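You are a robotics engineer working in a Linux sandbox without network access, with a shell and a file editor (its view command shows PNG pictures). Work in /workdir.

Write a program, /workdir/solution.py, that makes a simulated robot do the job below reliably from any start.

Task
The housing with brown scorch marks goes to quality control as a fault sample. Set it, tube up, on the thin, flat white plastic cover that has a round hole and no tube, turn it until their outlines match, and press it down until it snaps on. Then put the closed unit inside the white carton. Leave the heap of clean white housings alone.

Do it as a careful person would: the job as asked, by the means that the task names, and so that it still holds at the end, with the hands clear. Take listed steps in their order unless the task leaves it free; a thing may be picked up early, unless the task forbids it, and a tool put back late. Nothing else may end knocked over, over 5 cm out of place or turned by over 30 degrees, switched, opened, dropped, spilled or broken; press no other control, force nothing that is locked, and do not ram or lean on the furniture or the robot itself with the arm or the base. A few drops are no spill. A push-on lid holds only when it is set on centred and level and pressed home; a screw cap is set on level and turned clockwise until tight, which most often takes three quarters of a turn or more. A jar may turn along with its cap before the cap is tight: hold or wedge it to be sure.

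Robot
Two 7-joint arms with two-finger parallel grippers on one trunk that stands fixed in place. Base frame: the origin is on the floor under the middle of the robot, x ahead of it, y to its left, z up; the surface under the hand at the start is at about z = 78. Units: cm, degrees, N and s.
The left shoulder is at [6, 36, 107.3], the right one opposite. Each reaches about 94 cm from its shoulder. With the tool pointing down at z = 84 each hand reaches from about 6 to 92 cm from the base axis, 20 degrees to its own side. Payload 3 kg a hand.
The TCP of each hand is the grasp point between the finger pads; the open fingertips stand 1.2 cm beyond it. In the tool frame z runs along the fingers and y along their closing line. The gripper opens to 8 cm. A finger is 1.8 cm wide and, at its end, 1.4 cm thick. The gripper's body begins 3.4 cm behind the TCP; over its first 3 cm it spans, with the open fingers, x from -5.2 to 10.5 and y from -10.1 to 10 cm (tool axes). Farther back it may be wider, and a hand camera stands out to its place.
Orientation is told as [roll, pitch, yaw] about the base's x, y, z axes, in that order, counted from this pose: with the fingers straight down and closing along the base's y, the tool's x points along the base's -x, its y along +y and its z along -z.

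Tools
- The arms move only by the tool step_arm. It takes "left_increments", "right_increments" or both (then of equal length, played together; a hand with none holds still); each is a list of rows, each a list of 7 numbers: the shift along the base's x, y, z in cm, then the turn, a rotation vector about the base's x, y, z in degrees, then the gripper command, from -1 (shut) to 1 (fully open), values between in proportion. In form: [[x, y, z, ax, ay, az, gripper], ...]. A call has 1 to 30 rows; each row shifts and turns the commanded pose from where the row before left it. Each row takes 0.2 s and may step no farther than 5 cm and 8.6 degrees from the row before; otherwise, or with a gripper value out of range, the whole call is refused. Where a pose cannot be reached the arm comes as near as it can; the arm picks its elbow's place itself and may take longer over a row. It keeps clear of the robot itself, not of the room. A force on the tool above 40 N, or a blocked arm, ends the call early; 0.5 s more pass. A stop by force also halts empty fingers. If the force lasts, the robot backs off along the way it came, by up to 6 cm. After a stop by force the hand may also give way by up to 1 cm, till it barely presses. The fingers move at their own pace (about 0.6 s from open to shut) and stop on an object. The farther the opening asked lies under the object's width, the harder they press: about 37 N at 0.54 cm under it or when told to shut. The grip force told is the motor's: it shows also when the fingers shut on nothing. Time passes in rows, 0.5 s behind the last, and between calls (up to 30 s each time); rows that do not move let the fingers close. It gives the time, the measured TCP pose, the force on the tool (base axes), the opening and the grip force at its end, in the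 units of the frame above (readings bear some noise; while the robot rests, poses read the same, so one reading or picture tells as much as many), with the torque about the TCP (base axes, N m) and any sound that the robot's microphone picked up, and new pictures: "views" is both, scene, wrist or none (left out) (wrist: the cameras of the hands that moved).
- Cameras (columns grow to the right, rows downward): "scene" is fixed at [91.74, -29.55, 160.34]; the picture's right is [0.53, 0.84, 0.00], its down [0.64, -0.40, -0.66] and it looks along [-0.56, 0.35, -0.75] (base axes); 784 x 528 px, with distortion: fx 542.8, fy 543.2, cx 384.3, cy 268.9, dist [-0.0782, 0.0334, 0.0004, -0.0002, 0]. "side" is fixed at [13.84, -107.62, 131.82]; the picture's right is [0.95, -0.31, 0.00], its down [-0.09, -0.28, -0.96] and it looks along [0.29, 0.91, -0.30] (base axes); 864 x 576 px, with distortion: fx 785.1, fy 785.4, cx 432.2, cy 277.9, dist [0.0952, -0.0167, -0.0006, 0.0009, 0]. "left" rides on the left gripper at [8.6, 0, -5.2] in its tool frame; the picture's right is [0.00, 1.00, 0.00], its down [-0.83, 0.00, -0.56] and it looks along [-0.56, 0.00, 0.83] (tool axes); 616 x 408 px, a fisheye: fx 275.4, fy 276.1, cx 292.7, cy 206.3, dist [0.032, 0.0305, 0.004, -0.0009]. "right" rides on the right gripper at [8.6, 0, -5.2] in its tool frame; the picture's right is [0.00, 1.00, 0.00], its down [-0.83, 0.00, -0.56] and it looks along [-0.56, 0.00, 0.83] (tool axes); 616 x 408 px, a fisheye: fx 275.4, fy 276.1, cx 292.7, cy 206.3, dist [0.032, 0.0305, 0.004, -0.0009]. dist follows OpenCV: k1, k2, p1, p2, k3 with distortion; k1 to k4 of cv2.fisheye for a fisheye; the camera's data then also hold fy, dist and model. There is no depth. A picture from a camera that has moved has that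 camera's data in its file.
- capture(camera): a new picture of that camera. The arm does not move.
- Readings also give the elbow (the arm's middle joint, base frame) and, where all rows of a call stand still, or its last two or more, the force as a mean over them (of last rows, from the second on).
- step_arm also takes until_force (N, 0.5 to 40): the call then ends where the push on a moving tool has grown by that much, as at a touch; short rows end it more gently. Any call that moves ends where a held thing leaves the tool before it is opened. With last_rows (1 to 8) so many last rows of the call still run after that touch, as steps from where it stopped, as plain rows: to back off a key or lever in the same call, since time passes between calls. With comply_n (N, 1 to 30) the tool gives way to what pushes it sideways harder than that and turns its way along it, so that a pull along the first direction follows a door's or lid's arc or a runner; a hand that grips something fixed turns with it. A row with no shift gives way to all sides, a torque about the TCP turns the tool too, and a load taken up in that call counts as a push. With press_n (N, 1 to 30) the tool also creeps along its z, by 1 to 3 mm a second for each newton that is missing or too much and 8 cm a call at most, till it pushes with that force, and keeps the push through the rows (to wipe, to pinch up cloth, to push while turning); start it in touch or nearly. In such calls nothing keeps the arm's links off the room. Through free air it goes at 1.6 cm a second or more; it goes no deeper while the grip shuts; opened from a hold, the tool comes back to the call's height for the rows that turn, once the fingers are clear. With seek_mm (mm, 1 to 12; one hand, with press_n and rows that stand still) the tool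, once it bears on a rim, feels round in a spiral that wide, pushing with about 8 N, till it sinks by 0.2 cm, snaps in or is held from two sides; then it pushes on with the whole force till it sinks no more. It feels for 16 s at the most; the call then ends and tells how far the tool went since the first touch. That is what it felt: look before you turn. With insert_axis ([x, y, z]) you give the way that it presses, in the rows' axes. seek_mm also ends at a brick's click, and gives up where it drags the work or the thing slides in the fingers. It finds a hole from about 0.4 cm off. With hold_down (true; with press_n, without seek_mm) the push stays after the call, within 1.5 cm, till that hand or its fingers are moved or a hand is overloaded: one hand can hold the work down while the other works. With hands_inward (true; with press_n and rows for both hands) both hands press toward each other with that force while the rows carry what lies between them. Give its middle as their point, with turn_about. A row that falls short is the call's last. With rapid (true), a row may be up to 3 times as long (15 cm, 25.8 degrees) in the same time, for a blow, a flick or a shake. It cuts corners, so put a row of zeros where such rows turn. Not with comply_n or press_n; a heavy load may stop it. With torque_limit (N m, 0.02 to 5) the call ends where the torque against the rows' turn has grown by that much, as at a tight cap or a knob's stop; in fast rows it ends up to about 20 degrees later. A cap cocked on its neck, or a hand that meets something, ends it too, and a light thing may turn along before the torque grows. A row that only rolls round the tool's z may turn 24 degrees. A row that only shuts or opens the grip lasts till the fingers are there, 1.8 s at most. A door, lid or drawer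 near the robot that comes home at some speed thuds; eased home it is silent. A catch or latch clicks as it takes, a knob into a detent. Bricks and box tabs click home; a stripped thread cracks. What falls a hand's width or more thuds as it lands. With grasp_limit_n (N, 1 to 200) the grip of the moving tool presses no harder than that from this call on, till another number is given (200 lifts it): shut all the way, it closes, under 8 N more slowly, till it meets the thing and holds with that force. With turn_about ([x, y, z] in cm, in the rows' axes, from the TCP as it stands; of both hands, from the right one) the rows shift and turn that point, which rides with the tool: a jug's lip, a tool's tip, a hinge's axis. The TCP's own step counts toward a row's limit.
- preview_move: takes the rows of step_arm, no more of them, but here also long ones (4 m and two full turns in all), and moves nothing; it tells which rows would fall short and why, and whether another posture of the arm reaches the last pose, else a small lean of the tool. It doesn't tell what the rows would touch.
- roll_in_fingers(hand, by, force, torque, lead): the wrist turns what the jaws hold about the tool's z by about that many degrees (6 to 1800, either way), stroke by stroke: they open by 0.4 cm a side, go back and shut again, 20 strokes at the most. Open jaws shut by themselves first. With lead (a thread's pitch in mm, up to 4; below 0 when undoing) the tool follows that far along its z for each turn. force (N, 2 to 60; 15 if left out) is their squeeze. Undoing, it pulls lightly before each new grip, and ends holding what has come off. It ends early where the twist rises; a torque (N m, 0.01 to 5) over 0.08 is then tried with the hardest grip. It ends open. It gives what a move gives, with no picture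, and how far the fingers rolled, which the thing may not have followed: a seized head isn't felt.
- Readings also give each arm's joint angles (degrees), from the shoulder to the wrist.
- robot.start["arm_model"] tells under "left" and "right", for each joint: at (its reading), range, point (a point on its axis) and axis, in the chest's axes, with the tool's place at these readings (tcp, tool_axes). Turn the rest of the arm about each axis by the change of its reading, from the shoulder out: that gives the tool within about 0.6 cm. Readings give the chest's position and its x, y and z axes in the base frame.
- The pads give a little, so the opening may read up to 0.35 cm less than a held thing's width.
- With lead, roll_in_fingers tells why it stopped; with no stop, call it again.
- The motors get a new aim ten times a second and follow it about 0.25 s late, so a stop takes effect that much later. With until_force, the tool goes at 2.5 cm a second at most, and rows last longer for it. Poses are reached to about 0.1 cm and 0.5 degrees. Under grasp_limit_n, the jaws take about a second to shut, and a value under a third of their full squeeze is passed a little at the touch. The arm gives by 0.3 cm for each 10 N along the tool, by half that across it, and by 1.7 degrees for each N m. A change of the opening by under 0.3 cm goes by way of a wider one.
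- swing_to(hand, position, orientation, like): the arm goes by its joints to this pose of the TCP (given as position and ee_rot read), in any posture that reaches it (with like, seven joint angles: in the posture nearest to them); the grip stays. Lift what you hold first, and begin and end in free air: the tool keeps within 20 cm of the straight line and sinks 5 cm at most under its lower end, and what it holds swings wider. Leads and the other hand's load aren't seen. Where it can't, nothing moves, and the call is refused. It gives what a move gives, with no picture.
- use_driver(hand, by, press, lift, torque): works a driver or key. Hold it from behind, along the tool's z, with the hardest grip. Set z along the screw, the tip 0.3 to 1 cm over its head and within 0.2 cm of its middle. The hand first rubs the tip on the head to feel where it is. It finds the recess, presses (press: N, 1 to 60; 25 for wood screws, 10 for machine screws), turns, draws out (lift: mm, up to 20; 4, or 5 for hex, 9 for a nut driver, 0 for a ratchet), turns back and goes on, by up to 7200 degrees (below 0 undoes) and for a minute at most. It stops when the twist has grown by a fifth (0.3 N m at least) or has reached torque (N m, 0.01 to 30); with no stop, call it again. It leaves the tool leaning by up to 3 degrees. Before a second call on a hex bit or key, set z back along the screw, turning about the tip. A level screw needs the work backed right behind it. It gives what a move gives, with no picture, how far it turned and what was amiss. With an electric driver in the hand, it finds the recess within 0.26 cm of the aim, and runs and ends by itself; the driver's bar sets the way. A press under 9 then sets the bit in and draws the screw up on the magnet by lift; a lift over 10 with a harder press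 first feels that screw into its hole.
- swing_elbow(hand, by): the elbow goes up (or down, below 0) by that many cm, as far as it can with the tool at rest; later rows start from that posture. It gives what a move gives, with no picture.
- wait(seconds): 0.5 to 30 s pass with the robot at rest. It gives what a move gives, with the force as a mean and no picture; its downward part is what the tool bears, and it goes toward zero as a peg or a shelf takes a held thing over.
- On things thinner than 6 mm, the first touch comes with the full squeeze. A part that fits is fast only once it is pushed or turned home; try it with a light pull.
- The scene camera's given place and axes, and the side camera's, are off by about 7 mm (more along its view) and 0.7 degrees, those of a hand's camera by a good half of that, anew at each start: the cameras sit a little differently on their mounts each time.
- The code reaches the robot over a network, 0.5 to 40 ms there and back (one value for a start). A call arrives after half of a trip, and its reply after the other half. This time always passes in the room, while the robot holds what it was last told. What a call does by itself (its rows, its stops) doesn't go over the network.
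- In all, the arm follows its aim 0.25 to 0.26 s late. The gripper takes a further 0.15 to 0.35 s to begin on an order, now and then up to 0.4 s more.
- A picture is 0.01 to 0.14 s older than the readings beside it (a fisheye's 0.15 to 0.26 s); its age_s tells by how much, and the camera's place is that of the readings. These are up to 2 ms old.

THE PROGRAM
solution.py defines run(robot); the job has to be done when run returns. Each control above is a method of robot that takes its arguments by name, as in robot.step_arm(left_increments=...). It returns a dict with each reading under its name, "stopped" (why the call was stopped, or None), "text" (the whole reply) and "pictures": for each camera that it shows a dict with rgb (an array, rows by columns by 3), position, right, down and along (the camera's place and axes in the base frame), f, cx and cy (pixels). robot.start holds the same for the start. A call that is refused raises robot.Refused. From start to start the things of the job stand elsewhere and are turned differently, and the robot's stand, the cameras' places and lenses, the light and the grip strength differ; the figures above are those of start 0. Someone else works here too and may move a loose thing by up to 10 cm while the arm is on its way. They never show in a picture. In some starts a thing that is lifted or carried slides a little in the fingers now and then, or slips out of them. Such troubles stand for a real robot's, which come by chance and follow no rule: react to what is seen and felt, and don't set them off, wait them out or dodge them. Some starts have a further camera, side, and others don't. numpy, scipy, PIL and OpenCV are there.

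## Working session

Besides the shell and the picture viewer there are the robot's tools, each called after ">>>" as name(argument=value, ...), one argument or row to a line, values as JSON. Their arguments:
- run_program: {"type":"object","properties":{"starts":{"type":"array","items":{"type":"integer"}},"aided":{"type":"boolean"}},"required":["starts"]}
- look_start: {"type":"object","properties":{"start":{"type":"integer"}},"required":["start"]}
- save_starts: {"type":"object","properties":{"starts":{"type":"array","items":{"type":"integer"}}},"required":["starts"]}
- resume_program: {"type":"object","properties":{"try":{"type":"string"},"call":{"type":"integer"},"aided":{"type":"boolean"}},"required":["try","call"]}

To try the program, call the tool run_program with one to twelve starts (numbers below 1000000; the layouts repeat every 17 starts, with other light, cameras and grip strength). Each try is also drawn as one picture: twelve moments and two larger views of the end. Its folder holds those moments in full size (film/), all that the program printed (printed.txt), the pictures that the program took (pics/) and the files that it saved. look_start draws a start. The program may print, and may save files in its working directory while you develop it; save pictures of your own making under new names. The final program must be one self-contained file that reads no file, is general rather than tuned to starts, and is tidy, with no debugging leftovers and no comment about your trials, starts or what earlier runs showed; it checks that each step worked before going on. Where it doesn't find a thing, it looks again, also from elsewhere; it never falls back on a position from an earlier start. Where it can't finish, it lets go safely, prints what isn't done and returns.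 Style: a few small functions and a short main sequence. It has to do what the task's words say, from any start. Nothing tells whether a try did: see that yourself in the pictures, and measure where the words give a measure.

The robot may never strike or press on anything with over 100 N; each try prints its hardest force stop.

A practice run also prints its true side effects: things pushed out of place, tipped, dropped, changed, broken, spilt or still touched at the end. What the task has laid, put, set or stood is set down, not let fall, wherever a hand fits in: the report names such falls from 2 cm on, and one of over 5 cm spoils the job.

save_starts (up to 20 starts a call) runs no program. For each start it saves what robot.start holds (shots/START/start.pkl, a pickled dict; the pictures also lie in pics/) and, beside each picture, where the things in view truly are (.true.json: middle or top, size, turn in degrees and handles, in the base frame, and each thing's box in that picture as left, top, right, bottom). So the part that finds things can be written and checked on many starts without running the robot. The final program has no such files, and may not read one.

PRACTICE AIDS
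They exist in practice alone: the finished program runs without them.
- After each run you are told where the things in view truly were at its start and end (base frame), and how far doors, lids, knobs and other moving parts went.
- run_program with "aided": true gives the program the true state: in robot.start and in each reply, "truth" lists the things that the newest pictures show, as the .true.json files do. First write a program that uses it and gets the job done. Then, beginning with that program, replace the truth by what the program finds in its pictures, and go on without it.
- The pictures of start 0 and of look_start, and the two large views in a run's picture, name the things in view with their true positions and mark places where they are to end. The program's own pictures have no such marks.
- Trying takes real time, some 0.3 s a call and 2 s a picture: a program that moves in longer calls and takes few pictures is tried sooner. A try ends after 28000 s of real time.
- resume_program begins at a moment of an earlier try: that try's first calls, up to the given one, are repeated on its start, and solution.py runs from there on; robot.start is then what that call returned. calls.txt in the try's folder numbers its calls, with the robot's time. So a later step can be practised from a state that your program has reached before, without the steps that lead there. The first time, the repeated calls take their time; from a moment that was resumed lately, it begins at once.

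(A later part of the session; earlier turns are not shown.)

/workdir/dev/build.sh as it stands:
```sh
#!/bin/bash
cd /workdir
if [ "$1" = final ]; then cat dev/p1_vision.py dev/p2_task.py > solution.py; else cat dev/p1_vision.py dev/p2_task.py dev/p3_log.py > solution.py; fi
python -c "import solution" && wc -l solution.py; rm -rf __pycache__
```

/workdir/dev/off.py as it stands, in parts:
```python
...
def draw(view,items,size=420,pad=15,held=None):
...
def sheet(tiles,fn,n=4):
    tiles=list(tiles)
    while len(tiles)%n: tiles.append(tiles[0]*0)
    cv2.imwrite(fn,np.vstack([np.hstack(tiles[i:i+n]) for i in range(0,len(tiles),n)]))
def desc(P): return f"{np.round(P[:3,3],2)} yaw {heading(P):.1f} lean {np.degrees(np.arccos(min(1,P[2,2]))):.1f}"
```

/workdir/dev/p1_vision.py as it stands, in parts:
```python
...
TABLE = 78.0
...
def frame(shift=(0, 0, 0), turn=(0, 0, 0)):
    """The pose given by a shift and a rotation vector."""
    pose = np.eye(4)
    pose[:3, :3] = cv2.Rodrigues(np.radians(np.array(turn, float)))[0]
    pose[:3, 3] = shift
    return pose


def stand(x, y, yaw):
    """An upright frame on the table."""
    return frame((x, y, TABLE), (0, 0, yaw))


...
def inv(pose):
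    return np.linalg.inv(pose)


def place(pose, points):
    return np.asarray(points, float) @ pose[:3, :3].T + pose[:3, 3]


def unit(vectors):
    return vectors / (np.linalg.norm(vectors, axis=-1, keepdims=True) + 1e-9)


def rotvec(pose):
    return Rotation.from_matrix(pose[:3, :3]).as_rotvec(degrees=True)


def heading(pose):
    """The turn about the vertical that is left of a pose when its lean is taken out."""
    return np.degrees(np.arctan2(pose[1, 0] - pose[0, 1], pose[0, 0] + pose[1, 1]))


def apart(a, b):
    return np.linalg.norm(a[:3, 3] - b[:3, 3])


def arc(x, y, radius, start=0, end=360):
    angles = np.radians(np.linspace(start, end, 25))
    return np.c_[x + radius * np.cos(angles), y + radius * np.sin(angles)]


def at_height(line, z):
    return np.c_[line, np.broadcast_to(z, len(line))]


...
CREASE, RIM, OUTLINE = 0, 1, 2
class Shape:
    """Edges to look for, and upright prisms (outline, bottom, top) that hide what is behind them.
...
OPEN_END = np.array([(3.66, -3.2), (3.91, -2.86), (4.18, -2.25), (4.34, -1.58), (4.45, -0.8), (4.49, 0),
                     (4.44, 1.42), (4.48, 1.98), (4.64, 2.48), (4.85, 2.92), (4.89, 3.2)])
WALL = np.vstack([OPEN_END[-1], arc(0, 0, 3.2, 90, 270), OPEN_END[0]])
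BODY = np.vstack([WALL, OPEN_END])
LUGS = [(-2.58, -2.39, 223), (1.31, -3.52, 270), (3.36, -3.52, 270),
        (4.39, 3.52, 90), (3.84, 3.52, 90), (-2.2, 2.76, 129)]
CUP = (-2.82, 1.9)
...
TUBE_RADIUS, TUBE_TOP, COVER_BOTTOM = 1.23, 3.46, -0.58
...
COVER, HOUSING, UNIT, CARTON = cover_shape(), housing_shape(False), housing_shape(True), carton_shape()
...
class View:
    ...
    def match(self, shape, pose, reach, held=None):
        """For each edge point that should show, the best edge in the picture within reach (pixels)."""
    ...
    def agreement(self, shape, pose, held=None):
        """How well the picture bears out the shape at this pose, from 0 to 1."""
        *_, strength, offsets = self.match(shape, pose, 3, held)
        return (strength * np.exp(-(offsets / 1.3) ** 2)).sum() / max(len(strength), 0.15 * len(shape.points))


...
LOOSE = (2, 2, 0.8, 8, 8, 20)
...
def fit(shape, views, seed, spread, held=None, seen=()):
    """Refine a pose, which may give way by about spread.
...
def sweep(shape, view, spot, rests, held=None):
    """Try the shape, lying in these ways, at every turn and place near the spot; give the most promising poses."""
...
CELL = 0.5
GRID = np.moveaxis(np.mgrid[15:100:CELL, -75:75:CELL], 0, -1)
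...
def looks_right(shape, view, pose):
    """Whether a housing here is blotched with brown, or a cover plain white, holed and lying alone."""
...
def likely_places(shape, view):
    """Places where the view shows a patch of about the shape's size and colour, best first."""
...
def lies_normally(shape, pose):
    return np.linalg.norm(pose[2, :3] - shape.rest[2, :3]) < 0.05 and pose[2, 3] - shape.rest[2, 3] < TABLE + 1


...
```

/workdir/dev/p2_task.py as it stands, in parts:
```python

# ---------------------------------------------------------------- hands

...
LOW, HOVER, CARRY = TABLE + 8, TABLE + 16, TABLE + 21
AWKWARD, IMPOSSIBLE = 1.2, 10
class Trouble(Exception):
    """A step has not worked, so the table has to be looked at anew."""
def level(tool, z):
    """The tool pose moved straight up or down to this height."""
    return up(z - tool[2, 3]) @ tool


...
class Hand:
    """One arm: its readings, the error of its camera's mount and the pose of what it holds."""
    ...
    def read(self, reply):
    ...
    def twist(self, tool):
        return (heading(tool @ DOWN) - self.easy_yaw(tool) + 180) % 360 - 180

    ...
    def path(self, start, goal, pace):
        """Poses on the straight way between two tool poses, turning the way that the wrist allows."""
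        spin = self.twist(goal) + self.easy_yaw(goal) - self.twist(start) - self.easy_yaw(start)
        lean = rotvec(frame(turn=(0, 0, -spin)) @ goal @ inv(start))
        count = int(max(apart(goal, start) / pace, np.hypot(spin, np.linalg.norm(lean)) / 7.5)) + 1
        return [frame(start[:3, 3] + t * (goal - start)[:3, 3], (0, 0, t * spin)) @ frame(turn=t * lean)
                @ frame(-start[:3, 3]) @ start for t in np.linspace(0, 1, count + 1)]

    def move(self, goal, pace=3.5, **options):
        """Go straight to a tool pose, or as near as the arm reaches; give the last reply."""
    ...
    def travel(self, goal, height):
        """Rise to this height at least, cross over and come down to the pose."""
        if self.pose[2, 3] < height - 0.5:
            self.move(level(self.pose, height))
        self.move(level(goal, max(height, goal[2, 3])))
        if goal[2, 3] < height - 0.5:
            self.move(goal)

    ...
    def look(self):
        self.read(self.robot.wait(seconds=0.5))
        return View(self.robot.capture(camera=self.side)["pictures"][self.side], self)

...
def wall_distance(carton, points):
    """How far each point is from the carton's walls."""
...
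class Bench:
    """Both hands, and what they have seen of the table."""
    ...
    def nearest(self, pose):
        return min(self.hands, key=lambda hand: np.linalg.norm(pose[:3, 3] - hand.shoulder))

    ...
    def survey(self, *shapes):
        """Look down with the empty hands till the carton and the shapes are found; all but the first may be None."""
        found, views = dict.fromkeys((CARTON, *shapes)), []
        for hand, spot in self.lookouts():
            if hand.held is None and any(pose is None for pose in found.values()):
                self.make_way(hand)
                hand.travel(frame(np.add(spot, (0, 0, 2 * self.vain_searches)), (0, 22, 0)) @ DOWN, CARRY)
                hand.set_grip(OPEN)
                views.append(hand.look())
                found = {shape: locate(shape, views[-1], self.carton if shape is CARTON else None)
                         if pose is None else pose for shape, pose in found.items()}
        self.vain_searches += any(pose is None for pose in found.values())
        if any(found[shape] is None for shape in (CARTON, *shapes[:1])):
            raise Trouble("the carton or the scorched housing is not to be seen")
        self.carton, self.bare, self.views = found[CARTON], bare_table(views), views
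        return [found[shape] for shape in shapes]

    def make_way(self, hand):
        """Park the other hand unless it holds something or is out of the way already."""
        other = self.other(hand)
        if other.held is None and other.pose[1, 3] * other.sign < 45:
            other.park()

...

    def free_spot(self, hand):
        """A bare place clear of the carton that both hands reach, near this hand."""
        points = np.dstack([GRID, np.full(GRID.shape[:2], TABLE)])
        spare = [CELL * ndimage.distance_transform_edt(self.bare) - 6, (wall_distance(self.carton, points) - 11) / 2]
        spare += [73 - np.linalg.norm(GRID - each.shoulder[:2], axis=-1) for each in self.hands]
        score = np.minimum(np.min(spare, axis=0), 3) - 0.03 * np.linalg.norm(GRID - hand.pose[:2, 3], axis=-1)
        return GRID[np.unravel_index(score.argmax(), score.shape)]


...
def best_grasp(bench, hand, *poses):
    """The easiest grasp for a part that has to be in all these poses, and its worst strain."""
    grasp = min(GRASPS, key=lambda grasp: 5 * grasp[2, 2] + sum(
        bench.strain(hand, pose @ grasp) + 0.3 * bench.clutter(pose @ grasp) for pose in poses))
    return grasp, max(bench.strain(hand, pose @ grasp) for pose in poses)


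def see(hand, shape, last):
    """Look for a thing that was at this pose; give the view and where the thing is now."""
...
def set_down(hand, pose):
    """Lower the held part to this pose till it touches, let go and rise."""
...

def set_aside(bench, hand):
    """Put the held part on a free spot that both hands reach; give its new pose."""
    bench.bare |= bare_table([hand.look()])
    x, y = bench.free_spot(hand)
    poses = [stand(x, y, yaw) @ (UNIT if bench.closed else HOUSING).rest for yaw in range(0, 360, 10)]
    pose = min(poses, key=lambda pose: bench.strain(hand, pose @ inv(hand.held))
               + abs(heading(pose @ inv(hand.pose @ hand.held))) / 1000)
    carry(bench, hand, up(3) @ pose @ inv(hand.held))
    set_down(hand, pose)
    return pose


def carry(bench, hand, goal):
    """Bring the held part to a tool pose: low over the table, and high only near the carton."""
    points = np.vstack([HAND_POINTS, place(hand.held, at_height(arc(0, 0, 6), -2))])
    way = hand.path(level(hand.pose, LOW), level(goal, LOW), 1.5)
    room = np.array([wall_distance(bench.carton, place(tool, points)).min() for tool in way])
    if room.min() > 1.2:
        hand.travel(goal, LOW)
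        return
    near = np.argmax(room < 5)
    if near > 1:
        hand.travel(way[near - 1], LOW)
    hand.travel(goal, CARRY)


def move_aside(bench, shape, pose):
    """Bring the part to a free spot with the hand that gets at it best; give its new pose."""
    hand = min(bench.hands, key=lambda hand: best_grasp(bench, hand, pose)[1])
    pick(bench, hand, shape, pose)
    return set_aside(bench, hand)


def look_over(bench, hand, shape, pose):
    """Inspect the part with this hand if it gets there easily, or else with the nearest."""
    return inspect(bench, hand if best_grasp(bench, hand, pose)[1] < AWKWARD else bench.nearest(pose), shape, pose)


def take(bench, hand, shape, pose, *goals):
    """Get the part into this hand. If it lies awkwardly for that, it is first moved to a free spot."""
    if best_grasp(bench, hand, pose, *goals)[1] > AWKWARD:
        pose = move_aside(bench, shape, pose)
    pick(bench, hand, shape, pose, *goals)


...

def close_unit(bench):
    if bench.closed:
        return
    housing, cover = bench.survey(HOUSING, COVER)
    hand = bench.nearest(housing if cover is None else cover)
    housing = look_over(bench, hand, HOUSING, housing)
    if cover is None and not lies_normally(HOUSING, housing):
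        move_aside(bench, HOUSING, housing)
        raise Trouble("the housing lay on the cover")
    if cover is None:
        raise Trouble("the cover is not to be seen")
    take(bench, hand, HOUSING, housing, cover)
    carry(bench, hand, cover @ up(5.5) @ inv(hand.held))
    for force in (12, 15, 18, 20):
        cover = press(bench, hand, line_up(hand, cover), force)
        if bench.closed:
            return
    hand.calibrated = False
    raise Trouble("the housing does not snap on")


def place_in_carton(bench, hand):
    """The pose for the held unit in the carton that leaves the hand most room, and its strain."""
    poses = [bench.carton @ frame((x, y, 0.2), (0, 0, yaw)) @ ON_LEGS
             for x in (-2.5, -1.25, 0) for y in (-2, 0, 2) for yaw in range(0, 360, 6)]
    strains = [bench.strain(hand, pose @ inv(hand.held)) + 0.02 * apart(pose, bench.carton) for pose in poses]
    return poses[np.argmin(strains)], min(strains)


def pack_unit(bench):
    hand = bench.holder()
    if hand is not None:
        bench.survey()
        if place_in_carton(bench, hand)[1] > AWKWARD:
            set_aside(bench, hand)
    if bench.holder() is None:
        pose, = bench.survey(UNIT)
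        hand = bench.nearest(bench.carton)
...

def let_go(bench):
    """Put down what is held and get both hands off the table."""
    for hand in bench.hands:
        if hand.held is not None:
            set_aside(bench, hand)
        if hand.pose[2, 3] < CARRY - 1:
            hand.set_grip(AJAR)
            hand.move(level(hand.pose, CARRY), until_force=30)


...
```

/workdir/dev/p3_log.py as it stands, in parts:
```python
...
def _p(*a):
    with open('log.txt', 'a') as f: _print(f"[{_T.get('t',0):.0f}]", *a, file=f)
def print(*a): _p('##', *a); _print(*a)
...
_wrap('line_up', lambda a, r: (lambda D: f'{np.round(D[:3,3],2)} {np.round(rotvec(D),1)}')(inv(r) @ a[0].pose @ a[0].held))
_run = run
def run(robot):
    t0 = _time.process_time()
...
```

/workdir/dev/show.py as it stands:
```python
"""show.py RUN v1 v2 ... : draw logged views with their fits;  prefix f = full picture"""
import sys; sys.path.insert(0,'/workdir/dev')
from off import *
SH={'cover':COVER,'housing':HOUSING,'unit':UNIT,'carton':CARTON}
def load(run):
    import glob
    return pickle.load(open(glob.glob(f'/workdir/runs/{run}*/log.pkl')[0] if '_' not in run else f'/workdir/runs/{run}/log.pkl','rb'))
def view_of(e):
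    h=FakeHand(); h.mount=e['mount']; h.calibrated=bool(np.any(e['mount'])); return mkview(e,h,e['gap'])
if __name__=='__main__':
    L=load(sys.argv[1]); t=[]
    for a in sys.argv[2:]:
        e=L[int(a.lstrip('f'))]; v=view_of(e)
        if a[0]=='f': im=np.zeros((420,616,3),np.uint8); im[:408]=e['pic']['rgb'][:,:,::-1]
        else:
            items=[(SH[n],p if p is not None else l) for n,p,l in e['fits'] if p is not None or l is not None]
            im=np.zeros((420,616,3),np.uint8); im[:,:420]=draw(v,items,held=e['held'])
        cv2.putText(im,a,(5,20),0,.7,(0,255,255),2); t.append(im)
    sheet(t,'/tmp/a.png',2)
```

```bash
cd /workdir && cat > dev/t12.py <<'E'
import sys,re,glob,os; sys.path.insert(0,'/workdir/dev')
from show import *
import p1_vision as V
def upturned_shape():
    M=(1,-1)
    edges=[(RIM|OUTLINE,at_height((WALL*M)[::-1],0.58)),(RIM,at_height((OPEN_END*M)[::-1],0.45)),(RIM,at_height(arc(0,0,1.07)[::-1],0.58)),(OUTLINE,at_height((BODY*M)[::-1],-0.85))]
    edges+=[(RIM,at_height(arc(x,-y,.26,-f-100,-f+100),.35)) for x,y,f in LUGS]
    prisms=[(BODY*M,-0.85,0.5),(arc(*CUP,1.36)*M,-1.5,-.65),(arc(0,0,TUBE_RADIUS),-TUBE_TOP,-.85)]
    return Shape(edges,prisms,np.eye(4),.14,.04)
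UP=upturned_shape()
RESTS=[frame((0,0,3.3),(x,y,0)) for x,y in arc(0,0,36)[:-1:2]]
t=[]
for r,c,ids in (('016_start33',(49.7,4.5,81),(15,19,21,18)),('015_start7',(52.8,28,81),(30,38,36,32)),('015_start2',(57.6,16,81),(37,45,43,41))):
    L=load(r)
    for i in ids:
        v=view_of(L[i]); ps=[fit(UP,[v],s,LOOSE) for s in sweep(UP,v,np.array(c[:2])+(.8,-.6),RESTS)]
        a=[v.agreement(UP,p) for p in ps]; p=ps[np.argmax(a)]
        print(r,i,np.round(sorted(a)[::-1][:4],2),desc(p),np.round(rotvec(inv(stand(0,0,heading(p)))@p),0),'brown',[round(float(np.hypot(*(q-c[:2]))),1) for q in likely_places(UNIT,v)],'white',[round(float(np.hypot(*(q-c[:2]))),1) for q in likely_places(COVER,v)])
        t.append(draw(v,[(UP,p)],300))
sheet(t,'/tmp/a.png',4)
E
time python dev/t12.py
```

```text
016_start33 15 [0.6  0.52 0.5  0.5 ] [51.04  4.45 82.01] yaw 167.2 lean 45.3 [-5. 45. -0.] brown [4.1] white [22.1, 30.3, 38.1]
016_start33 19 [0.61 0.6  0.54 0.5 ] [50.88  4.37 81.26] yaw 166.7 lean 42.3 [-7. 42.  0.] brown [4.1] white [46.9, 47.0, 40.6]
016_start33 21 [0.59 0.57 0.52 0.46] [51.22  3.78 80.82] yaw 169.2 lean 43.7 [-4. 44.  0.] brown [4.4] white [47.1, 19.4, 30.0]
016_start33 18 [0.69 0.62 0.48 0.48] [51.08  4.13 81.7 ] yaw 166.4 lean 50.6 [-8. 50. -0.] brown [4.7] white [41.0, 20.4, 30.3]
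015_start7 30 [0.76 0.75 0.59 0.54] [53.27 27.68 81.49] yaw 147.0 lean 45.4 [45.  8.  0.] brown [2.7] white [28.2, 33.9, 14.6]
015_start7 38 [0.69 0.68 0.58 0.57] [53.15 27.53 81.46] yaw 147.7 lean 44.2 [43.  8. -0.] brown [46.4] white [45.4, 20.8, 37.7]
015_start7 36 [0.75 0.74 0.58 0.56] [53.22 27.65 81.59] yaw 148.1 lean 45.1 [45.  7. -0.] brown [2.7] white [28.7, 21.6, 30.7]
015_start7 32 [0.76 0.75 0.73 0.72] [53.37 27.47 81.3 ] yaw 148.3 lean 44.7 [44.  8.  0.] brown [45.8] white [45.8, 37.7, 36.1]
015_start2 37 [0.62 0.61 0.55 0.54] [58.09 15.75 81.24] yaw 119.9 lean 43.6 [43.  7. -0.] brown [29.5, 2.1] white [41.0, 1.7, 35.2]
015_start2 45 [0.76 0.75 0.73 0.65] [58.13 15.76 81.25] yaw 120.0 lean 45.4 [44.  9.  0.] brown [57.2] white [1.1, 42.0, 39.3]
015_start2 43 [0.76 0.75 0.74 0.62] [57.96 15.85 81.37] yaw 119.3 lean 44.6 [44.  7.  0.] brown [1.6] white [35.6, 26.1, 1.3]
015_start2 41 [0.83 0.82 0.82 0.62] [57.97 15.66 81.55] yaw 119.2 lean 44.8 [44.  7.  0.] brown [24.2, 1.5] white [0.6, 35.3, 27.1]
real	1m55.568s
user	1m53.055s
sys	0m0.743s
```

View /tmp/a.png

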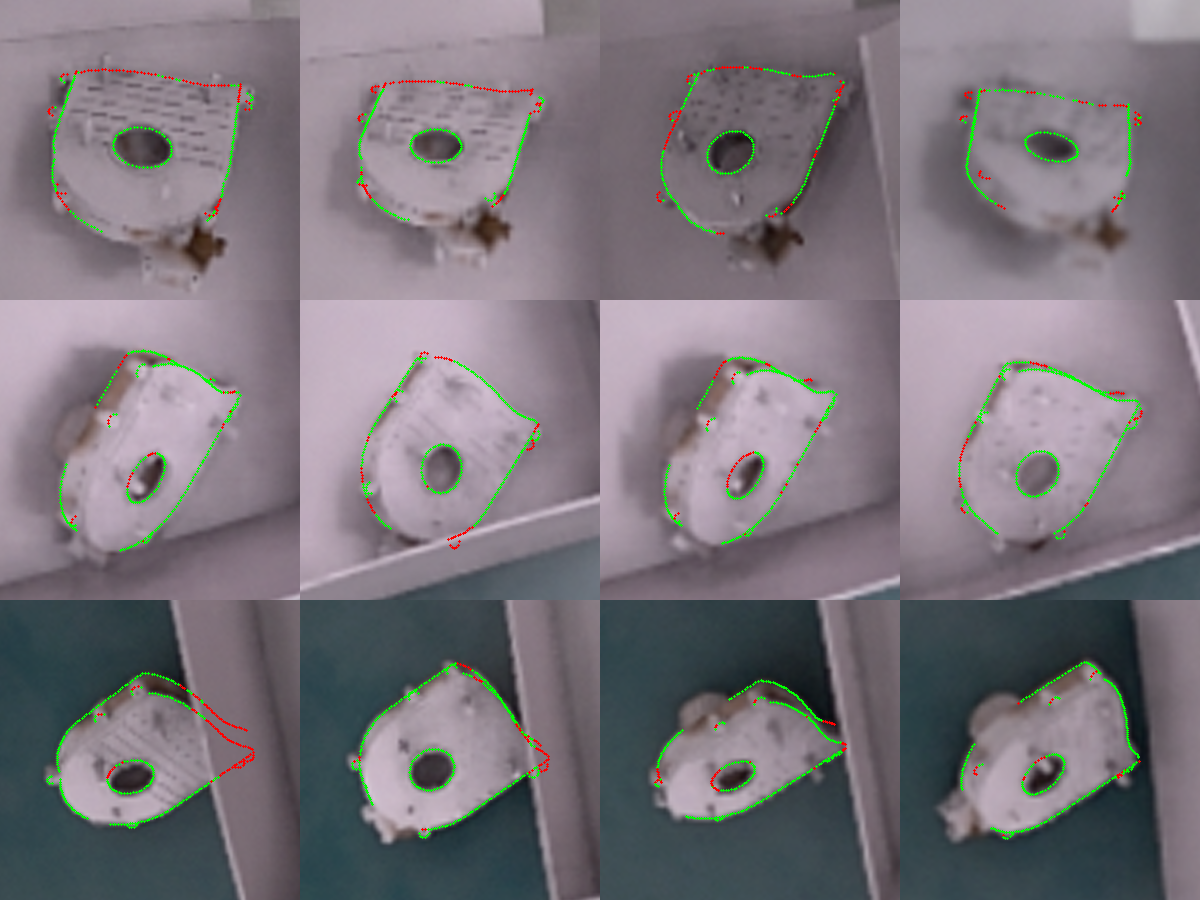

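```bash
cd /workdir && python - <<'E'
s=open('dev/p2_task.py').read()
def rep(old,new):
    global s
    assert s.count(old)==1,old
    s=s.replace(old,new)
def between(a,b,new):
    global s
    i=s.index(a); j=s.index(b,i) if b else len(s); s=s[:i]+new+s[j:]
rep('''till the carton and the shapes are found; all but the first may be None."""''','''till the carton and the shapes are found; give None for a shape unseen."""''')
rep('''        if any(found[shape] is None for shape in (CARTON, *shapes[:1])):
            raise Trouble("the carton or the scorched housing is not to be seen")
''','''        if found[CARTON] is None:
            raise Trouble("the carton is not to be seen")
''')
between('    def free_spot','# ------','''    def free_spot(self, hand, taker):
        """A bare place clear of the carton, near this hand and within reach of the taker too."""
        points = np.dstack([GRID, np.full(GRID.shape[:2], TABLE)])
        spare = [CELL * ndimage.distance_transform_edt(self.bare) - 6, (wall_distance(self.carton, points) - 11) / 2]
        spare += [73 - np.linalg.norm(GRID - each.shoulder[:2], axis=-1) for each in (hand, taker)]
        score = np.minimum(np.min(spare, axis=0), 3) - 0.03 * np.linalg.norm(GRID - hand.pose[:2, 3], axis=-1)
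        return GRID[np.unravel_index(score.argmax(), score.shape)]

    def in_carton(self, spot):
        return (np.abs(place(inv(self.carton), (*spot, TABLE)))[:2] < (8, 10.5)).all()


''')
rep('''def set_aside(bench, hand):
    """Put the held part on a free spot that both hands reach; give its new pose."""''','''def set_aside(bench, hand, taker):
    """Put the held part on a free spot that the taker reaches; give its new pose."""''')
rep("bench.free_spot(hand)","bench.free_spot(hand, taker)")
rep('''        hand.travel(way[near - 1], LOW)
''','''        hand.travel(way[near - 1], LOW)
    if goal[2, 3] > HOVER:
        hand.travel(frame((*(hand.pose - goal)[:2, 3], 0)) @ goal, CARRY)
''')
rep('''low over the table, and high only near the carton."""''','''low over the table, high only near the carton, and turned before its wall."""''')
rep("def move_aside(bench, shape, pose):","def move_aside(bench, taker, shape, pose):")
rep("    return set_aside(bench, hand)\n","    return set_aside(bench, hand, taker)\n")
rep("pose = move_aside(bench, shape, pose)","pose = move_aside(bench, hand, shape, pose)")
between('def close_unit','    take(bench, hand, HOUSING','''def close_unit(bench):
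    if bench.closed:
        return
    housing, cover = bench.survey(HOUSING, COVER)
    if housing is None:
        raise Trouble("the scorched housing is not to be seen")
    hand = bench.nearest(housing if cover is None else cover)
    housing = look_over(bench, hand, HOUSING, housing)
    if cover is None:
        if not lies_normally(HOUSING, housing):
            move_aside(bench, hand, HOUSING, housing)
        raise Trouble("the cover was not to be seen")
''')
between('def pack_unit','def let_go','''def fetch_unit(bench):
    """Get the unit into a hand that can put it into the carton; give None if it has to stay where it is in there."""
    holder, taker = bench.holder(), bench.nearest(bench.carton)
    if holder is not None:
        bench.survey()
        if place_in_carton(bench, holder)[1] < AWKWARD:
            return holder
        set_aside(bench, holder, taker)
    pose, = bench.survey(UNIT)
    if pose is None:
        if sum(bench.in_carton(spot) for view in bench.views for spot in likely_places(UNIT, view)[:1]) > 2:
            return None
        raise Trouble("the unit is not to be seen")
    pose = look_over(bench, taker, UNIT, pose)
    if bench.in_carton(pose[:2, 3]) and best_grasp(bench, taker, pose)[1] > AWKWARD:
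        return None
    take(bench, taker, UNIT, pose)
    return taker


def pack_unit(bench):
    hand = fetch_unit(bench)
    if hand is None:
        print("The unit has slipped into the carton, and lies so that it cannot be set down anew.")
        return
    bench.make_way(hand)
    for _ in range(3):
        pose, strain = place_in_carton(bench, hand)
        if strain > IMPOSSIBLE:
            break
        carry(bench, hand, level(pose @ inv(hand.held), CARRY))
        planned, (_, bench.carton) = bench.carton, see(hand, CARTON, bench.carton)
        pose, strain = place_in_carton(bench, hand)
        if apart(planned, bench.carton) < 1.5 and abs(heading(inv(planned) @ bench.carton)) < 5 and strain < IMPOSSIBLE:
            hand.move(level(pose @ inv(hand.held), CARRY))
            set_down(hand, pose)
            if not looks_right(UNIT, hand.look(), pose):
                raise Trouble("the unit is not where it was set down")
            return
    raise Trouble("the carton is out of reach")


''')
rep("            set_aside(bench, hand)\n","            set_aside(bench, hand, hand)\n")
open('dev/p2_task.py','w').write(s)
s=open('dev/p3_log.py').read()
s=s.replace("_run = run\n",'''_travel = Hand.travel
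def _travel2(self, goal, height):
    if self.held is not None: _p('  carry', 'HIGH' if height > 90 else 'low', self.side, np.round(goal[:3,3]), 'turn', round(self.twist(goal) - self.twist(self.pose)))
    return _travel(self, goal, height)
Hand.travel = _travel2
_run = run
''')
open('dev/p3_log.py','w').write(s)
E
dev/build.sh; cat > dev/t13.py <<'E'
import sys,re,glob,os; sys.path.insert(0,'/workdir/dev')
from show import *
for r,carton,ids in (('016_start33',stand(56,2.6,5),range(13,24)),('015_start7',stand(48.3,24.2,15),range(28,39)),('015_start2',stand(53,33,9),range(35,46)),('015_start0',stand(50.3,16.2,-9),range(6,16)),('015_start3',stand(59.8,22.2,-90),range(6,16)),('015_start4',stand(51.9,18.1,167),range(6,16)),('015_start11',stand(71.2,21.2,-176),range(16,26))):
    L=load(r); print(r,[''.join('X' if (np.abs(place(inv(carton),(*s,78)))[:2]<(8,10.5)).all() else '.' for s in likely_places(UNIT,view_of(L[i]))) for i in ids])
E
python dev/t13.py
```

```text
974 solution.py
016_start33 ['X', 'X', 'X', '', 'X.', 'X', 'X', 'X', 'X', '.', 'X..']
015_start7 ['', 'X', 'X', '.', '.', 'X', 'X', '', 'X', '.', '.']
015_start2 ['.', '.', '..', '.', '..', '.', '..', '.', '.', '.', '.']
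015_start0 ['.', '..', '..', '.', '..', '.', '.', '.', '.', '.']
015_start3 ['.', '..', '.', '..', '.', '.', '.', '', '..', '..']
015_start4 ['.', '', '.', '', '.', '.', '.', '', '.', '.']
015_start11 ['.', '.', '.', '.', '..', '.', '', '.', '.', '.']
```

```bash
cd /workdir && sed -i 's/likely_places(UNIT, view)\[:1\]) > 2/likely_places(UNIT, view)[:1]) > 1/' dev/p2_task.py && cat > dev/x3.py <<'E'


# ================================================================ development: stale positions, to practise the recovery
_X = {}
_survey0, _look0, _run0, _fetch0 = Bench.survey, look_over, run, fetch_unit
def _stale(pose, what, far):
    rng = _X['rng']; off = unit(rng.normal(size=2)) * rng.uniform(2, far)
    if what == 'carton': off = -unit(_X['from'][:2, 3] - pose[:2, 3]) * -rng.uniform(2, far) @ frame(turn=(0, 0, rng.uniform(-80, 80)))[:2, :2]
    _p('FALL stale', what, np.round(off, 1)); return frame((*off, 0)) @ pose @ frame(turn=(0, 0, rng.uniform(-25, 25))) if what != 'cover' else frame((*(pose[:2, 3] + off), 0), (0, 0, rng.uniform(-25, 25))) @ frame((*-pose[:2, 3], 0)) @ pose
def _survey(self, *shapes):
    r = _survey0(self, *shapes)
    if COVER in shapes and _X['plan'] and _X['plan'][0] == 'housing': r[0] = _stale(r[0], _X['plan'].pop(0), 10)
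    if COVER in shapes and _X['plan'] and _X['plan'][0] == 'cover': r[1] = _stale(r[1], _X['plan'].pop(0), 10)
    return r
Bench.survey = _survey
def look_over(bench, hand, shape, pose):
    pose = _look0(bench, hand, shape, pose)
    if _X['plan'] and _X['plan'][0] == 'late': pose = _stale(pose, _X['plan'].pop(0), 10)
    return pose
def fetch_unit(bench):
    hand = _fetch0(bench)
    if _X['plan'] and _X['plan'][0] == 'carton': _X['from'] = hand.pose; bench.carton = _stale(bench.carton, _X['plan'].pop(0), 10)
    return hand
def run(robot):
    _X.update(rng=np.random.default_rng(int(abs(robot.start['right_position'][0] * 1000 + robot.start['left_position'][1] * 77))), plan=['housing', 'late', 'cover', 'carton'])
    _run0(robot)
E
cat dev/p1_vision.py dev/p2_task.py dev/p3_log.py dev/x3.py > solution.py
```

```text
(no output)
```

>>> run_program(
  starts=[16,11,12,13],
  aided=true,
)

```text
start 16: the program ran to its end; ended at 1041 s after 334 calls; force stops 0; side effects: none; picture: runs/017_start16/film.png
truly, at the start (base frame, cm): plastic cover middle [65.2, -28.8, 78.9], turned 70.0 degrees; white carton middle [56.0, 2.6, 82.6], turned 5.0 degrees; carton top flap middle [54.7, 14.5, 89.7], turned to -6.0 degrees (shut 90.0, open -6.0); carton end flap middle [41.7, 0.5, 79.1], turned to 11.0 degrees (shut 90.0, open 12.0); carton side flap middle [43.4, -9.4, 82.1], turned to 14.0 degrees (shut 90.0, open 14.0)
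truly, at the end (base frame, cm): plastic cover middle [72.9, -44.4, 81.6], turned -25.0 degrees; white carton middle [56.0, 2.6, 82.6], turned 5.0 degrees; carton top flap middle [54.7, 14.5, 89.7], turned to -6.0 degrees (shut 90.0, open -6.0); bench scale tare button middle [80.4, 40.5, 79.9], slid to -0.0 (shut 0.0, open 0.2); scorched housing middle [70.8, -43.7, 80.0], turned -24.0 degrees
truly, parts that move: carton top flap turns from 90 (shut) to -6 (open) degrees: -6 at the start, -6 to -6 on the way, -6 at the end; carton end flap turns from 90 (shut) to 12 (open) degrees: 11 at the start, 11 to 11 on the way, 11 at the end; carton side flap turns from 90 (shut) to 14 (open) degrees: 14 at the start, 14 to 14 on the way, 14 at the end; press ram slides from -1 (shut) to 47 (open) mm: -0 at the start, -0 to -0 on the way, -0 at the end; bench scale tare button slides from 0 (shut) to 2 (open) mm: -0 at the start, -0 to -0 on the way, -0 at the end
Setback: the part has been moved.
Setback: the tube is not between the fingers.
Setback: the tube is not between the fingers.
Setback: the tube is not between the fingers.
Setback: the left hand did not get through (stopped in row 1 (left hand): the held thing left the tool; the commanded pose is now the measured one).
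Setback: the unit is not to be seen.
Setback: the unit is not to be seen.
Setback: the unit is not to be seen.
Setback: the unit is not to be seen.
Not done: the unit is closed, but not set down in the carton.

start 11: the program ran to its end; ended at 321 s after 138 calls; force stops 0; side effects: none; picture: runs/017_start11/film.png
truly, at the start (base frame, cm): plastic cover middle [72.1, -21.3, 78.9], turned -112.0 degrees; white carton middle [71.2, 21.2, 82.6], turned -176.0 degrees; carton top flap middle [72.3, 9.4, 89.7], turned to -6.0 degrees (shut 90.0, open -6.0)
truly, at the end (base frame, cm): plastic cover middle [74.1, 18.4, 79.1], turned -74.0 degrees; white carton middle [71.2, 21.2, 82.6], turned -176.0 degrees; carton top flap middle [72.3, 9.4, 89.7], turned to -6.0 degrees (shut 90.0, open -6.0); scorched housing middle [74.2, 19.4, 81.6], turned -74.0 degrees; carton end flap middle [85.5, 23.1, 79.4], turned to 14.7 degrees (shut 90.0, open 12.0); carton side flap middle [84.0, 33.0, 82.1], turned to 14.0 degrees (shut 90.0, open 14.0); steel pin middle [88.4, 17.6, 78.6], turned 57.0 degrees; steel pin middle [88.3, 15.6, 78.6], turned -131.0 degrees; steel pin middle [88.7, 16.1, 78.6], turned -159.0 degrees; steel pin middle [88.6, 14.7, 78.6], turned 87.0 degrees; steel pin middle [89.7, 16.9, 78.9], turned 166.0 degrees; steel pin middle [89.6, 17.6, 78.6], turned 13.0 degrees; steel pin middle [88.4, 12.8, 78.6], turned 7.0 degrees; steel pin middle [89.9, 15.3, 78.8], turned 151.0 degrees; steel pin middle [88.8, 12.9, 78.6], turned 2.0 degrees; steel pin middle [90.0, 15.6, 78.6], turned -146.0 degrees
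truly, parts that move: carton top flap turns from 90 (shut) to -6 (open) degrees: -6 at the start, -6 to -6 on the way, -6 at the end; carton end flap turns from 90 (shut) to 12 (open) degrees: 14.7 at the start, 14.7 to 14.7 on the way, 14.7 at the end; carton side flap turns from 90 (shut) to 14 (open) degrees: 14 at the start, 14 to 14 on the way, 14 at the end
Done: the closed unit lies in the carton.

start 12: the program ran to its end; ended at 219 s after 98 calls; force stops 0; side effects: none; picture: runs/017_start12/film.png
truly, at the start (base frame, cm): plastic cover middle [55.8, -17.1, 78.9], turned 168.0 degrees; white carton middle [63.4, 14.3, 82.6], turned -9.0 degrees; carton top flap middle [65.1, 26.1, 89.7], turned to -6.0 degrees (shut 90.0, open -6.0); carton end flap middle [49.0, 15.9, 79.1], turned to 11.0 degrees (shut 90.0, open 12.0); carton side flap middle [48.2, 5.8, 82.1], turned to 14.0 degrees (shut 90.0, open 14.0); scorched housing middle [73.0, -10.3, 79.7], turned -90.0 degrees
truly, at the end (base frame, cm): plastic cover middle [60.2, 17.1, 79.1], turned 166.0 degrees; white carton middle [63.4, 14.3, 82.6], turned -9.0 degrees; carton top flap middle [65.1, 26.1, 89.7], turned to -6.0 degrees (shut 90.0, open -6.0); scorched housing middle [61.1, 16.4, 81.6], turned 166.0 degrees; carton end flap middle [49.0, 15.9, 79.1], turned to 10.9 degrees (shut 90.0, open 12.0); carton side flap middle [48.2, 5.8, 82.1], turned to 14.0 degrees (shut 90.0, open 14.0); steel pin middle [78.4, 7.6, 78.6], turned 57.0 degrees; steel pin middle [78.7, 6.1, 78.6], turned -159.0 degrees; steel pin middle [78.3, 5.6, 78.6], turned -131.0 degrees; steel pin middle [79.6, 7.6, 78.6], turned 13.0 degrees; steel pin middle [79.7,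 6.9, 78.9], turned 166.0 degrees; steel pin middle [78.6, 4.7, 78.6], turned 87.0 degrees; steel pin middle [79.9, 5.4, 78.8], turned 151.0 degrees; steel pin middle [80.4, 6.6, 78.6], turned -163.0 degrees; steel pin middle [80.0, 5.6, 78.6], turned -146.0 degrees; steel pin middle [81.2, 7.3, 78.8], turned -13.0 degrees
truly, parts that move: carton top flap turns from 90 (shut) to -6 (open) degrees: -6 at the start, -6 to -6 on the way, -6 at the end; carton end flap turns from 90 (shut) to 12 (open) degrees: 11 at the start, 10.9 to 11 on the way, 10.9 at the end; carton side flap turns from 90 (shut) to 14 (open) degrees: 14 at the start, 14 to 14 on the way, 14 at the end
Setback: the part has been moved.
Setback: the tube is not between the fingers.
Done: the closed unit lies in the carton.

start 13: the program ran to its end; ended at 958 s after 574 calls; force stops 0; side effects: none; picture: runs/017_start13/film.png
truly, at the start (base frame, cm): plastic cover middle [65.8, -27.7, 78.9], turned -66.0 degrees; white carton middle [37.5, 36.9, 82.6], turned -89.0 degrees; press ram middle [82.9, -7.0, 101.8], slid to -0.0 (shut -0.1, open 4.7); scorched housing middle [48.0, -5.3, 79.7], turned -90.0 degrees; carton top flap middle [49.4, 37.4, 89.7], turned to -6.0 degrees (shut 90.0, open -6.0); plastic housing middle [69.9, 23.2, 80.2], turned -56.0 degrees; press lever middle [92.7, -13.4, 104.5], turned to -0.0 degrees (shut 0.0, open 128.0); plastic housing middle [72.5, 14.2, 81.8], turned 3.0 degrees; plastic housing middle [72.3, 29.5, 79.7], turned -150.0 degrees; plastic housing middle [75.5, 20.0, 79.9], turned 123.0 degrees; plastic housing middle [66.8, 14.9, 79.7], turned -81.0 degrees; plastic housing middle [81.1, 24.7, 81.5],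 turned 43.0 degrees; plastic housing middle [70.5, 6.5, 79.7], turned 30.0 degrees; plastic housing middle [81.0, 13.3, 80.0], turned 159.0 degrees; pin dish middle [55.0, 10.0, 78.7], turned -90.0 degrees; black pawl middle [68.5, -41.7, 78.6], turned -159.0 degrees
truly, at the end (base frame, cm): plastic cover middle [41.7, -23.0, 78.9], turned -59.0 degrees; white carton middle [37.5, 36.9, 82.6], turned -89.0 degrees; scorched housing middle [41.5, -22.0, 81.4], turned -59.0 degrees; carton top flap middle [49.4, 37.4, 89.7], turned to -6.0 degrees (shut 90.0, open -6.0); carton end flap middle [36.5, 51.3, 79.1], turned to 11.0 degrees (shut 90.0, open 12.0); carton side flap middle [26.4, 50.4, 82.1], turned to 14.0 degrees (shut 90.0, open 14.0); bench scale tare button middle [55.4, 45.5, 79.9], slid to -0.0 (shut 0.0, open 0.2); pin dish middle [55.0, 10.0, 78.7], turned -90.0 degrees; black pawl middle [68.5, -41.7, 78.6], turned -159.0 degrees; black pawl middle [68.5, -42.9, 78.4], turned -79.0 degrees; bench scale middle [64.0, 51.0, 78.9], turned -90.0 degrees; black pawl middle [67.8, -44.3, 78.2], turned -14.0 degrees; black pawl middle [70.0, -42.0, 78.6], turned 66.0 degrees; black pawl middle [69.8, -42.5, 78.2], turned -96.0 degrees; black pawl middle [69.3, -44.1, 78.6], turned -135.0 degrees; black pawl middle [69.0, -45.5, 78.8], turned -120.0 degrees
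truly, parts that move: press ram slides from -1 (shut) to 47 (open) mm: -0 at the start, -0 to -0 on the way, -0 at the end; carton top flap turns from 90 (shut) to -6 (open) degrees: -6 at the start, -6 to -6 on the way, -6 at the end; press lever turns from 0 (shut) to 128 (open) degrees: -0 at the start, -0 to -0 on the way, -0 at the end; carton end flap turns from 90 (shut) to 12 (open) degrees: 11 at the start, 11 to 11 on the way, 11 at the end; carton side flap turns from 90 (shut) to 14 (open) degrees: 14 at the start, 14 to 14 on the way, 14 at the end; bench scale tare button slides from 0 (shut) to 2 (open) mm: -0 at the start, -0 to -0 on the way, -0 at the end
Setback: the part has been moved.
Setback: the tube is not between the fingers.
Setback: the carton is out of reach.
Setback: the carton is out of reach.
Setback: the carton is out of reach.
Setback: the carton is out of reach.
Setback: the carton is out of reach.
Setback: the carton is out of reach.
Setback: the carton is out of reach.
Setback: the carton is out of reach.
Setback: the carton is out of reach.
Setback: the carton is out of reach.
Setback: the carton is out of reach.
Setback: the carton is out of reach.
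Setback: the carton is out of reach.
Setback: the carton is out of reach.
Not done: the unit is closed, but not set down in the carton.
```

```bash
cd /workdir; grep -v "None" runs/017_start16/log.txt | grep -vE "^\[[0-9]+\] v[0-9]+ . (housing|cover)|inspect|best_grasp" | cut -c1-190 | head -70; echo; grep -v "None" runs/017_start13/log.txt | grep -A32 "snap" | cut -c1-190 | head -50
```

```text
[7] v0 r carton (56.20,2.34,78.05) y5.5 l0.1 0.68
[7] FALL stale housing [-2.7  3.1]
[30] v0 r carton (55.94,2.64,78.03) y5.7 l0.1 0.68
[30] FALL stale late [-0.1  6.8]
[41] ## Setback: the part has been moved.
[56] v5 r carton (55.94,2.64,78.04) y5.6 l0.1 0.68
[56] FALL stale cover [-1.2  2.9]
[98] pick gap 2.48
[98]   carry HIGH right [ 62. -28.  88.] turn -177
[100]    right [] stopped in row 6 (right hand): the held thing left the tool [73.2, -9.97, 98.91] [-0.5, -0.2, -0.9] 0.0
[100] ## Setback: the tube is not between the fingers.
[108] v9 r carton (55.95,2.62,78.03) y5.6 l0.1 0.68
[144] pick gap 2.42
[144]   carry HIGH right [ 63. -31.  88.] turn -168
[154] v13 hold [ 0.02 -0.05 -0.46] [-0.1  0.9  0.8] 0.62
[163] v14 hold [0.04 0.   0.03] [ 0.1 -0.1 -0.1] 0.62
[169] line_up [-0.01  0.    0.75] [-0.   0.1 -0.3]
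[172]    right ['heard: snap'] stopped in row 10 (right hand): TOUCH [64.05, -29.93, 83.07] [1.1, 1.1, 1.8] 2.41
[182] ## Setback: the tube is not between the fingers.
[194] v15 r carton (55.92,2.61,78.04) y5.6 l0.1 0.67
[194] v15 r unit (62.60,-30.85,79.67) y67.1 l12.8 0.62
[207] v16 l unit (63.24,-30.08,79.66) y66.1 l13.1 0.77
[212] v17 l unit (62.41,-29.96,79.59) y66.1 l12.6 0.72
[217] v18 l unit (61.87,-30.53,79.58) y66.3 l12.6 0.74
[223] v19 l unit (62.69,-30.88,79.71) y66.7 l12.7 0.85
[229] v20 l unit (62.69,-30.91,79.69) y67.1 l12.6 0.72
[237] pick gap 2.42
[237] FALL stale carton [-5.9 -5.8]
[237] place_in_carton left strain 0.54 (0.00,-2.00,1.87) y84.0 l12.8 wall 1.9
[237]   carry HIGH left [ 62. -31.  99.] turn 42
[239] ## Setback: the tube is not between the fingers.
[240]    left [] stopped in row 1 (left hand): the held thing left the tool [62.07, -31.02, 99.26] [-1.4, 0.4, 0.5] 0.01
[240] ## Setback: the left hand did not get through (stopped in row 1 (left hand): the held thing left the tool; the commanded pose is now the measured one).
[252] v21 r carton (55.95,2.61,78.03) y5.6 l0.1 0.68
[466] ## Setback: the unit is not to be seen.
[493] v32 r carton (55.93,2.66,78.04) y5.6 l0.1 0.66
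[667] ## Setback: the unit is not to be seen.
[692] v43 r carton (55.94,2.63,78.03) y5.7 l0.1 0.67
[868] ## Setback: the unit is not to be seen.
[894] v54 r carton (55.92,2.63,78.02) y5.7 l0.1 0.65
[1041] ## Setback: the unit is not to be seen.
[1041] ## Not done: the unit is closed, but not set down in the carton.
[1041] cpu 554

[202]    right ['heard: snap'] stopped in row 12 (right hand): TOUCH [65.75, -26.15, 82.59] [0.1, -0.5, 0.1] 2.45
[218] v17 l carton (85.76,-67.55,78.09) y24.7 l0.0 0.49
[218] place_in_carton right strain 1.78 (-2.50,2.00,1.87) y-42.0 l12.8 wall 1.5
[220]   carry low right [ 63. -19.  86.] turn -9
[226]    right [] stopped in row 16 (right hand): TOUCH [62.57, -18.98, 82.59] [-0.2, -0.5, 0.6] 2.44
[229] set_down (62.50,-19.50,79.67) y-70.0 l12.8
[238] v19 r carton (91.17,-74.94,78.00) y3.6 l0.1 0.52
[238] v19 r unit (62.19,-19.65,79.65) y-70.3 l12.8 0.54
[238] best_grasp right strain 0.01 lean 0 twist [-22] reach [17]
[244] v20 r unit (62.34,-19.58,79.74) y-70.1 l12.8 0.71
[244] inspect [-0.12 -0.28 -0.41 -0.16 -0.08  0.13] (62.34,-19.58,79.74) y-70.1 l12.8
[244] best_grasp right strain 0.01 lean 0 twist [13] reach [17]
[244] best_grasp right strain 0.01 lean 0 twist [13] reach [17]
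[250] v21 r unit (62.38,-19.62,79.73) y-70.0 l12.9 0.68
[256] v22 r unit (62.34,-19.56,79.75) y-70.0 l12.9 0.80
[269] pick gap 2.44
[269] FALL stale carton [-2.1  0.4]
[269] place_in_carton right strain 26.95 (-2.50,0.00,1.87) y36.0 l12.8 wall 1.2
[269] ## Setback: the carton is out of reach.
[271]   carry low right [ 50. -19.  86.] turn -4
[277]    right [] stopped in row 14 (right hand): TOUCH [50.16, -18.59, 82.63] [-0.1, 0.1, 1.5] 2.44
[281] set_down (50.00,-19.50,79.67) y-70.0 l12.8
[290] v24 r carton (84.87,-76.62,78.01) y-88.6 l0.1 0.55
[290] v24 r unit (49.79,-19.24,79.67) y-70.3 l12.8 0.57
[290] best_grasp right strain 0.01 lean 0 twist [-22] reach [28]
[296] v25 r unit (49.97,-19.18,79.72) y-70.2 l12.8 0.72
[296] inspect [-0.12 -0.28 -0.41 -0.16 -0.08  0.13] (49.97,-19.18,79.72) y-70.2 l12.8
[296] best_grasp right strain 0.01 lean 0 twist [-22] reach [28]
[296] best_grasp right strain 0.01 lean 0 twist [-22] reach [28]
[302] v26 r unit (49.93,-19.18,79.75) y-70.1 l12.9 0.71
[308] v27 r unit (49.92,-19.14,79.75) y-70.2 l12.9 0.80
[319] pick gap 2.45
[319] place_in_carton right strain 15.50 (-2.50,-2.00,1.87) y132.0 l12.8 wall 1.5
```

```bash
cd /workdir && grep -E "carton|FALL|Setback" runs/017_start13/log.txt | head -12 | cut -c1-150; cat > dev/t14.py <<'E'
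import sys,re,glob,os; sys.path.insert(0,'/workdir/dev')
from show import *
t=[]
for i,e in enumerate(load('017_start13')[:18]):
    for n,p,l in e['fits']:
        if n=='carton' and p is not None and p[1,3]<0 and len(t)<2:
            v=view_of(e); im=e['pic']['rgb'][:,:,::-1].copy(); m=v.match(CARTON,p,3)
            for pp,s,o in zip(m[1]-m[4][:,None]*m[2],m[3],m[4]): cv2.circle(im,(int(pp[0]),int(pp[1])),1,(0,255,0) if s*np.exp(-(o/1.3)**2)>.4 else (0,0,255),-1)
            t.append(im); print(i,desc(p))
sheet(t,'/tmp/a.png',2)
E
python dev/t14.py
```

```text
[7] v0 r carton (84.95,-74.27,77.74) y-87.4 l0.5 0.56
[7] FALL stale housing [-2.8  8.2]
[35] v0 r carton (84.73,-74.71,78.01) y-87.3 l0.1 0.57
[35] FALL stale late [ 3.6 -0.8]
[45] ## Setback: the part has been moved.
[57] v5 r carton (84.77,-74.79,78.01) y-87.7 l0.1 0.56
[57] FALL stale cover [0.6 4. ]
[99] ## Setback: the tube is not between the fingers.
[110] v9 r carton (84.76,-74.76,78.01) y-87.4 l0.1 0.56
[218] v17 l carton (85.76,-67.55,78.09) y24.7 l0.0 0.49
[218] place_in_carton right strain 1.78 (-2.50,2.00,1.87) y-42.0 l12.8 wall 1.5
[238] v19 r carton (91.17,-74.94,78.00) y3.6 l0.1 0.52
0 [ 84.95 -74.27  77.74] yaw -87.4 lean 0.5
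0 [ 84.73 -74.71  78.01] yaw -87.3 lean 0.1
```

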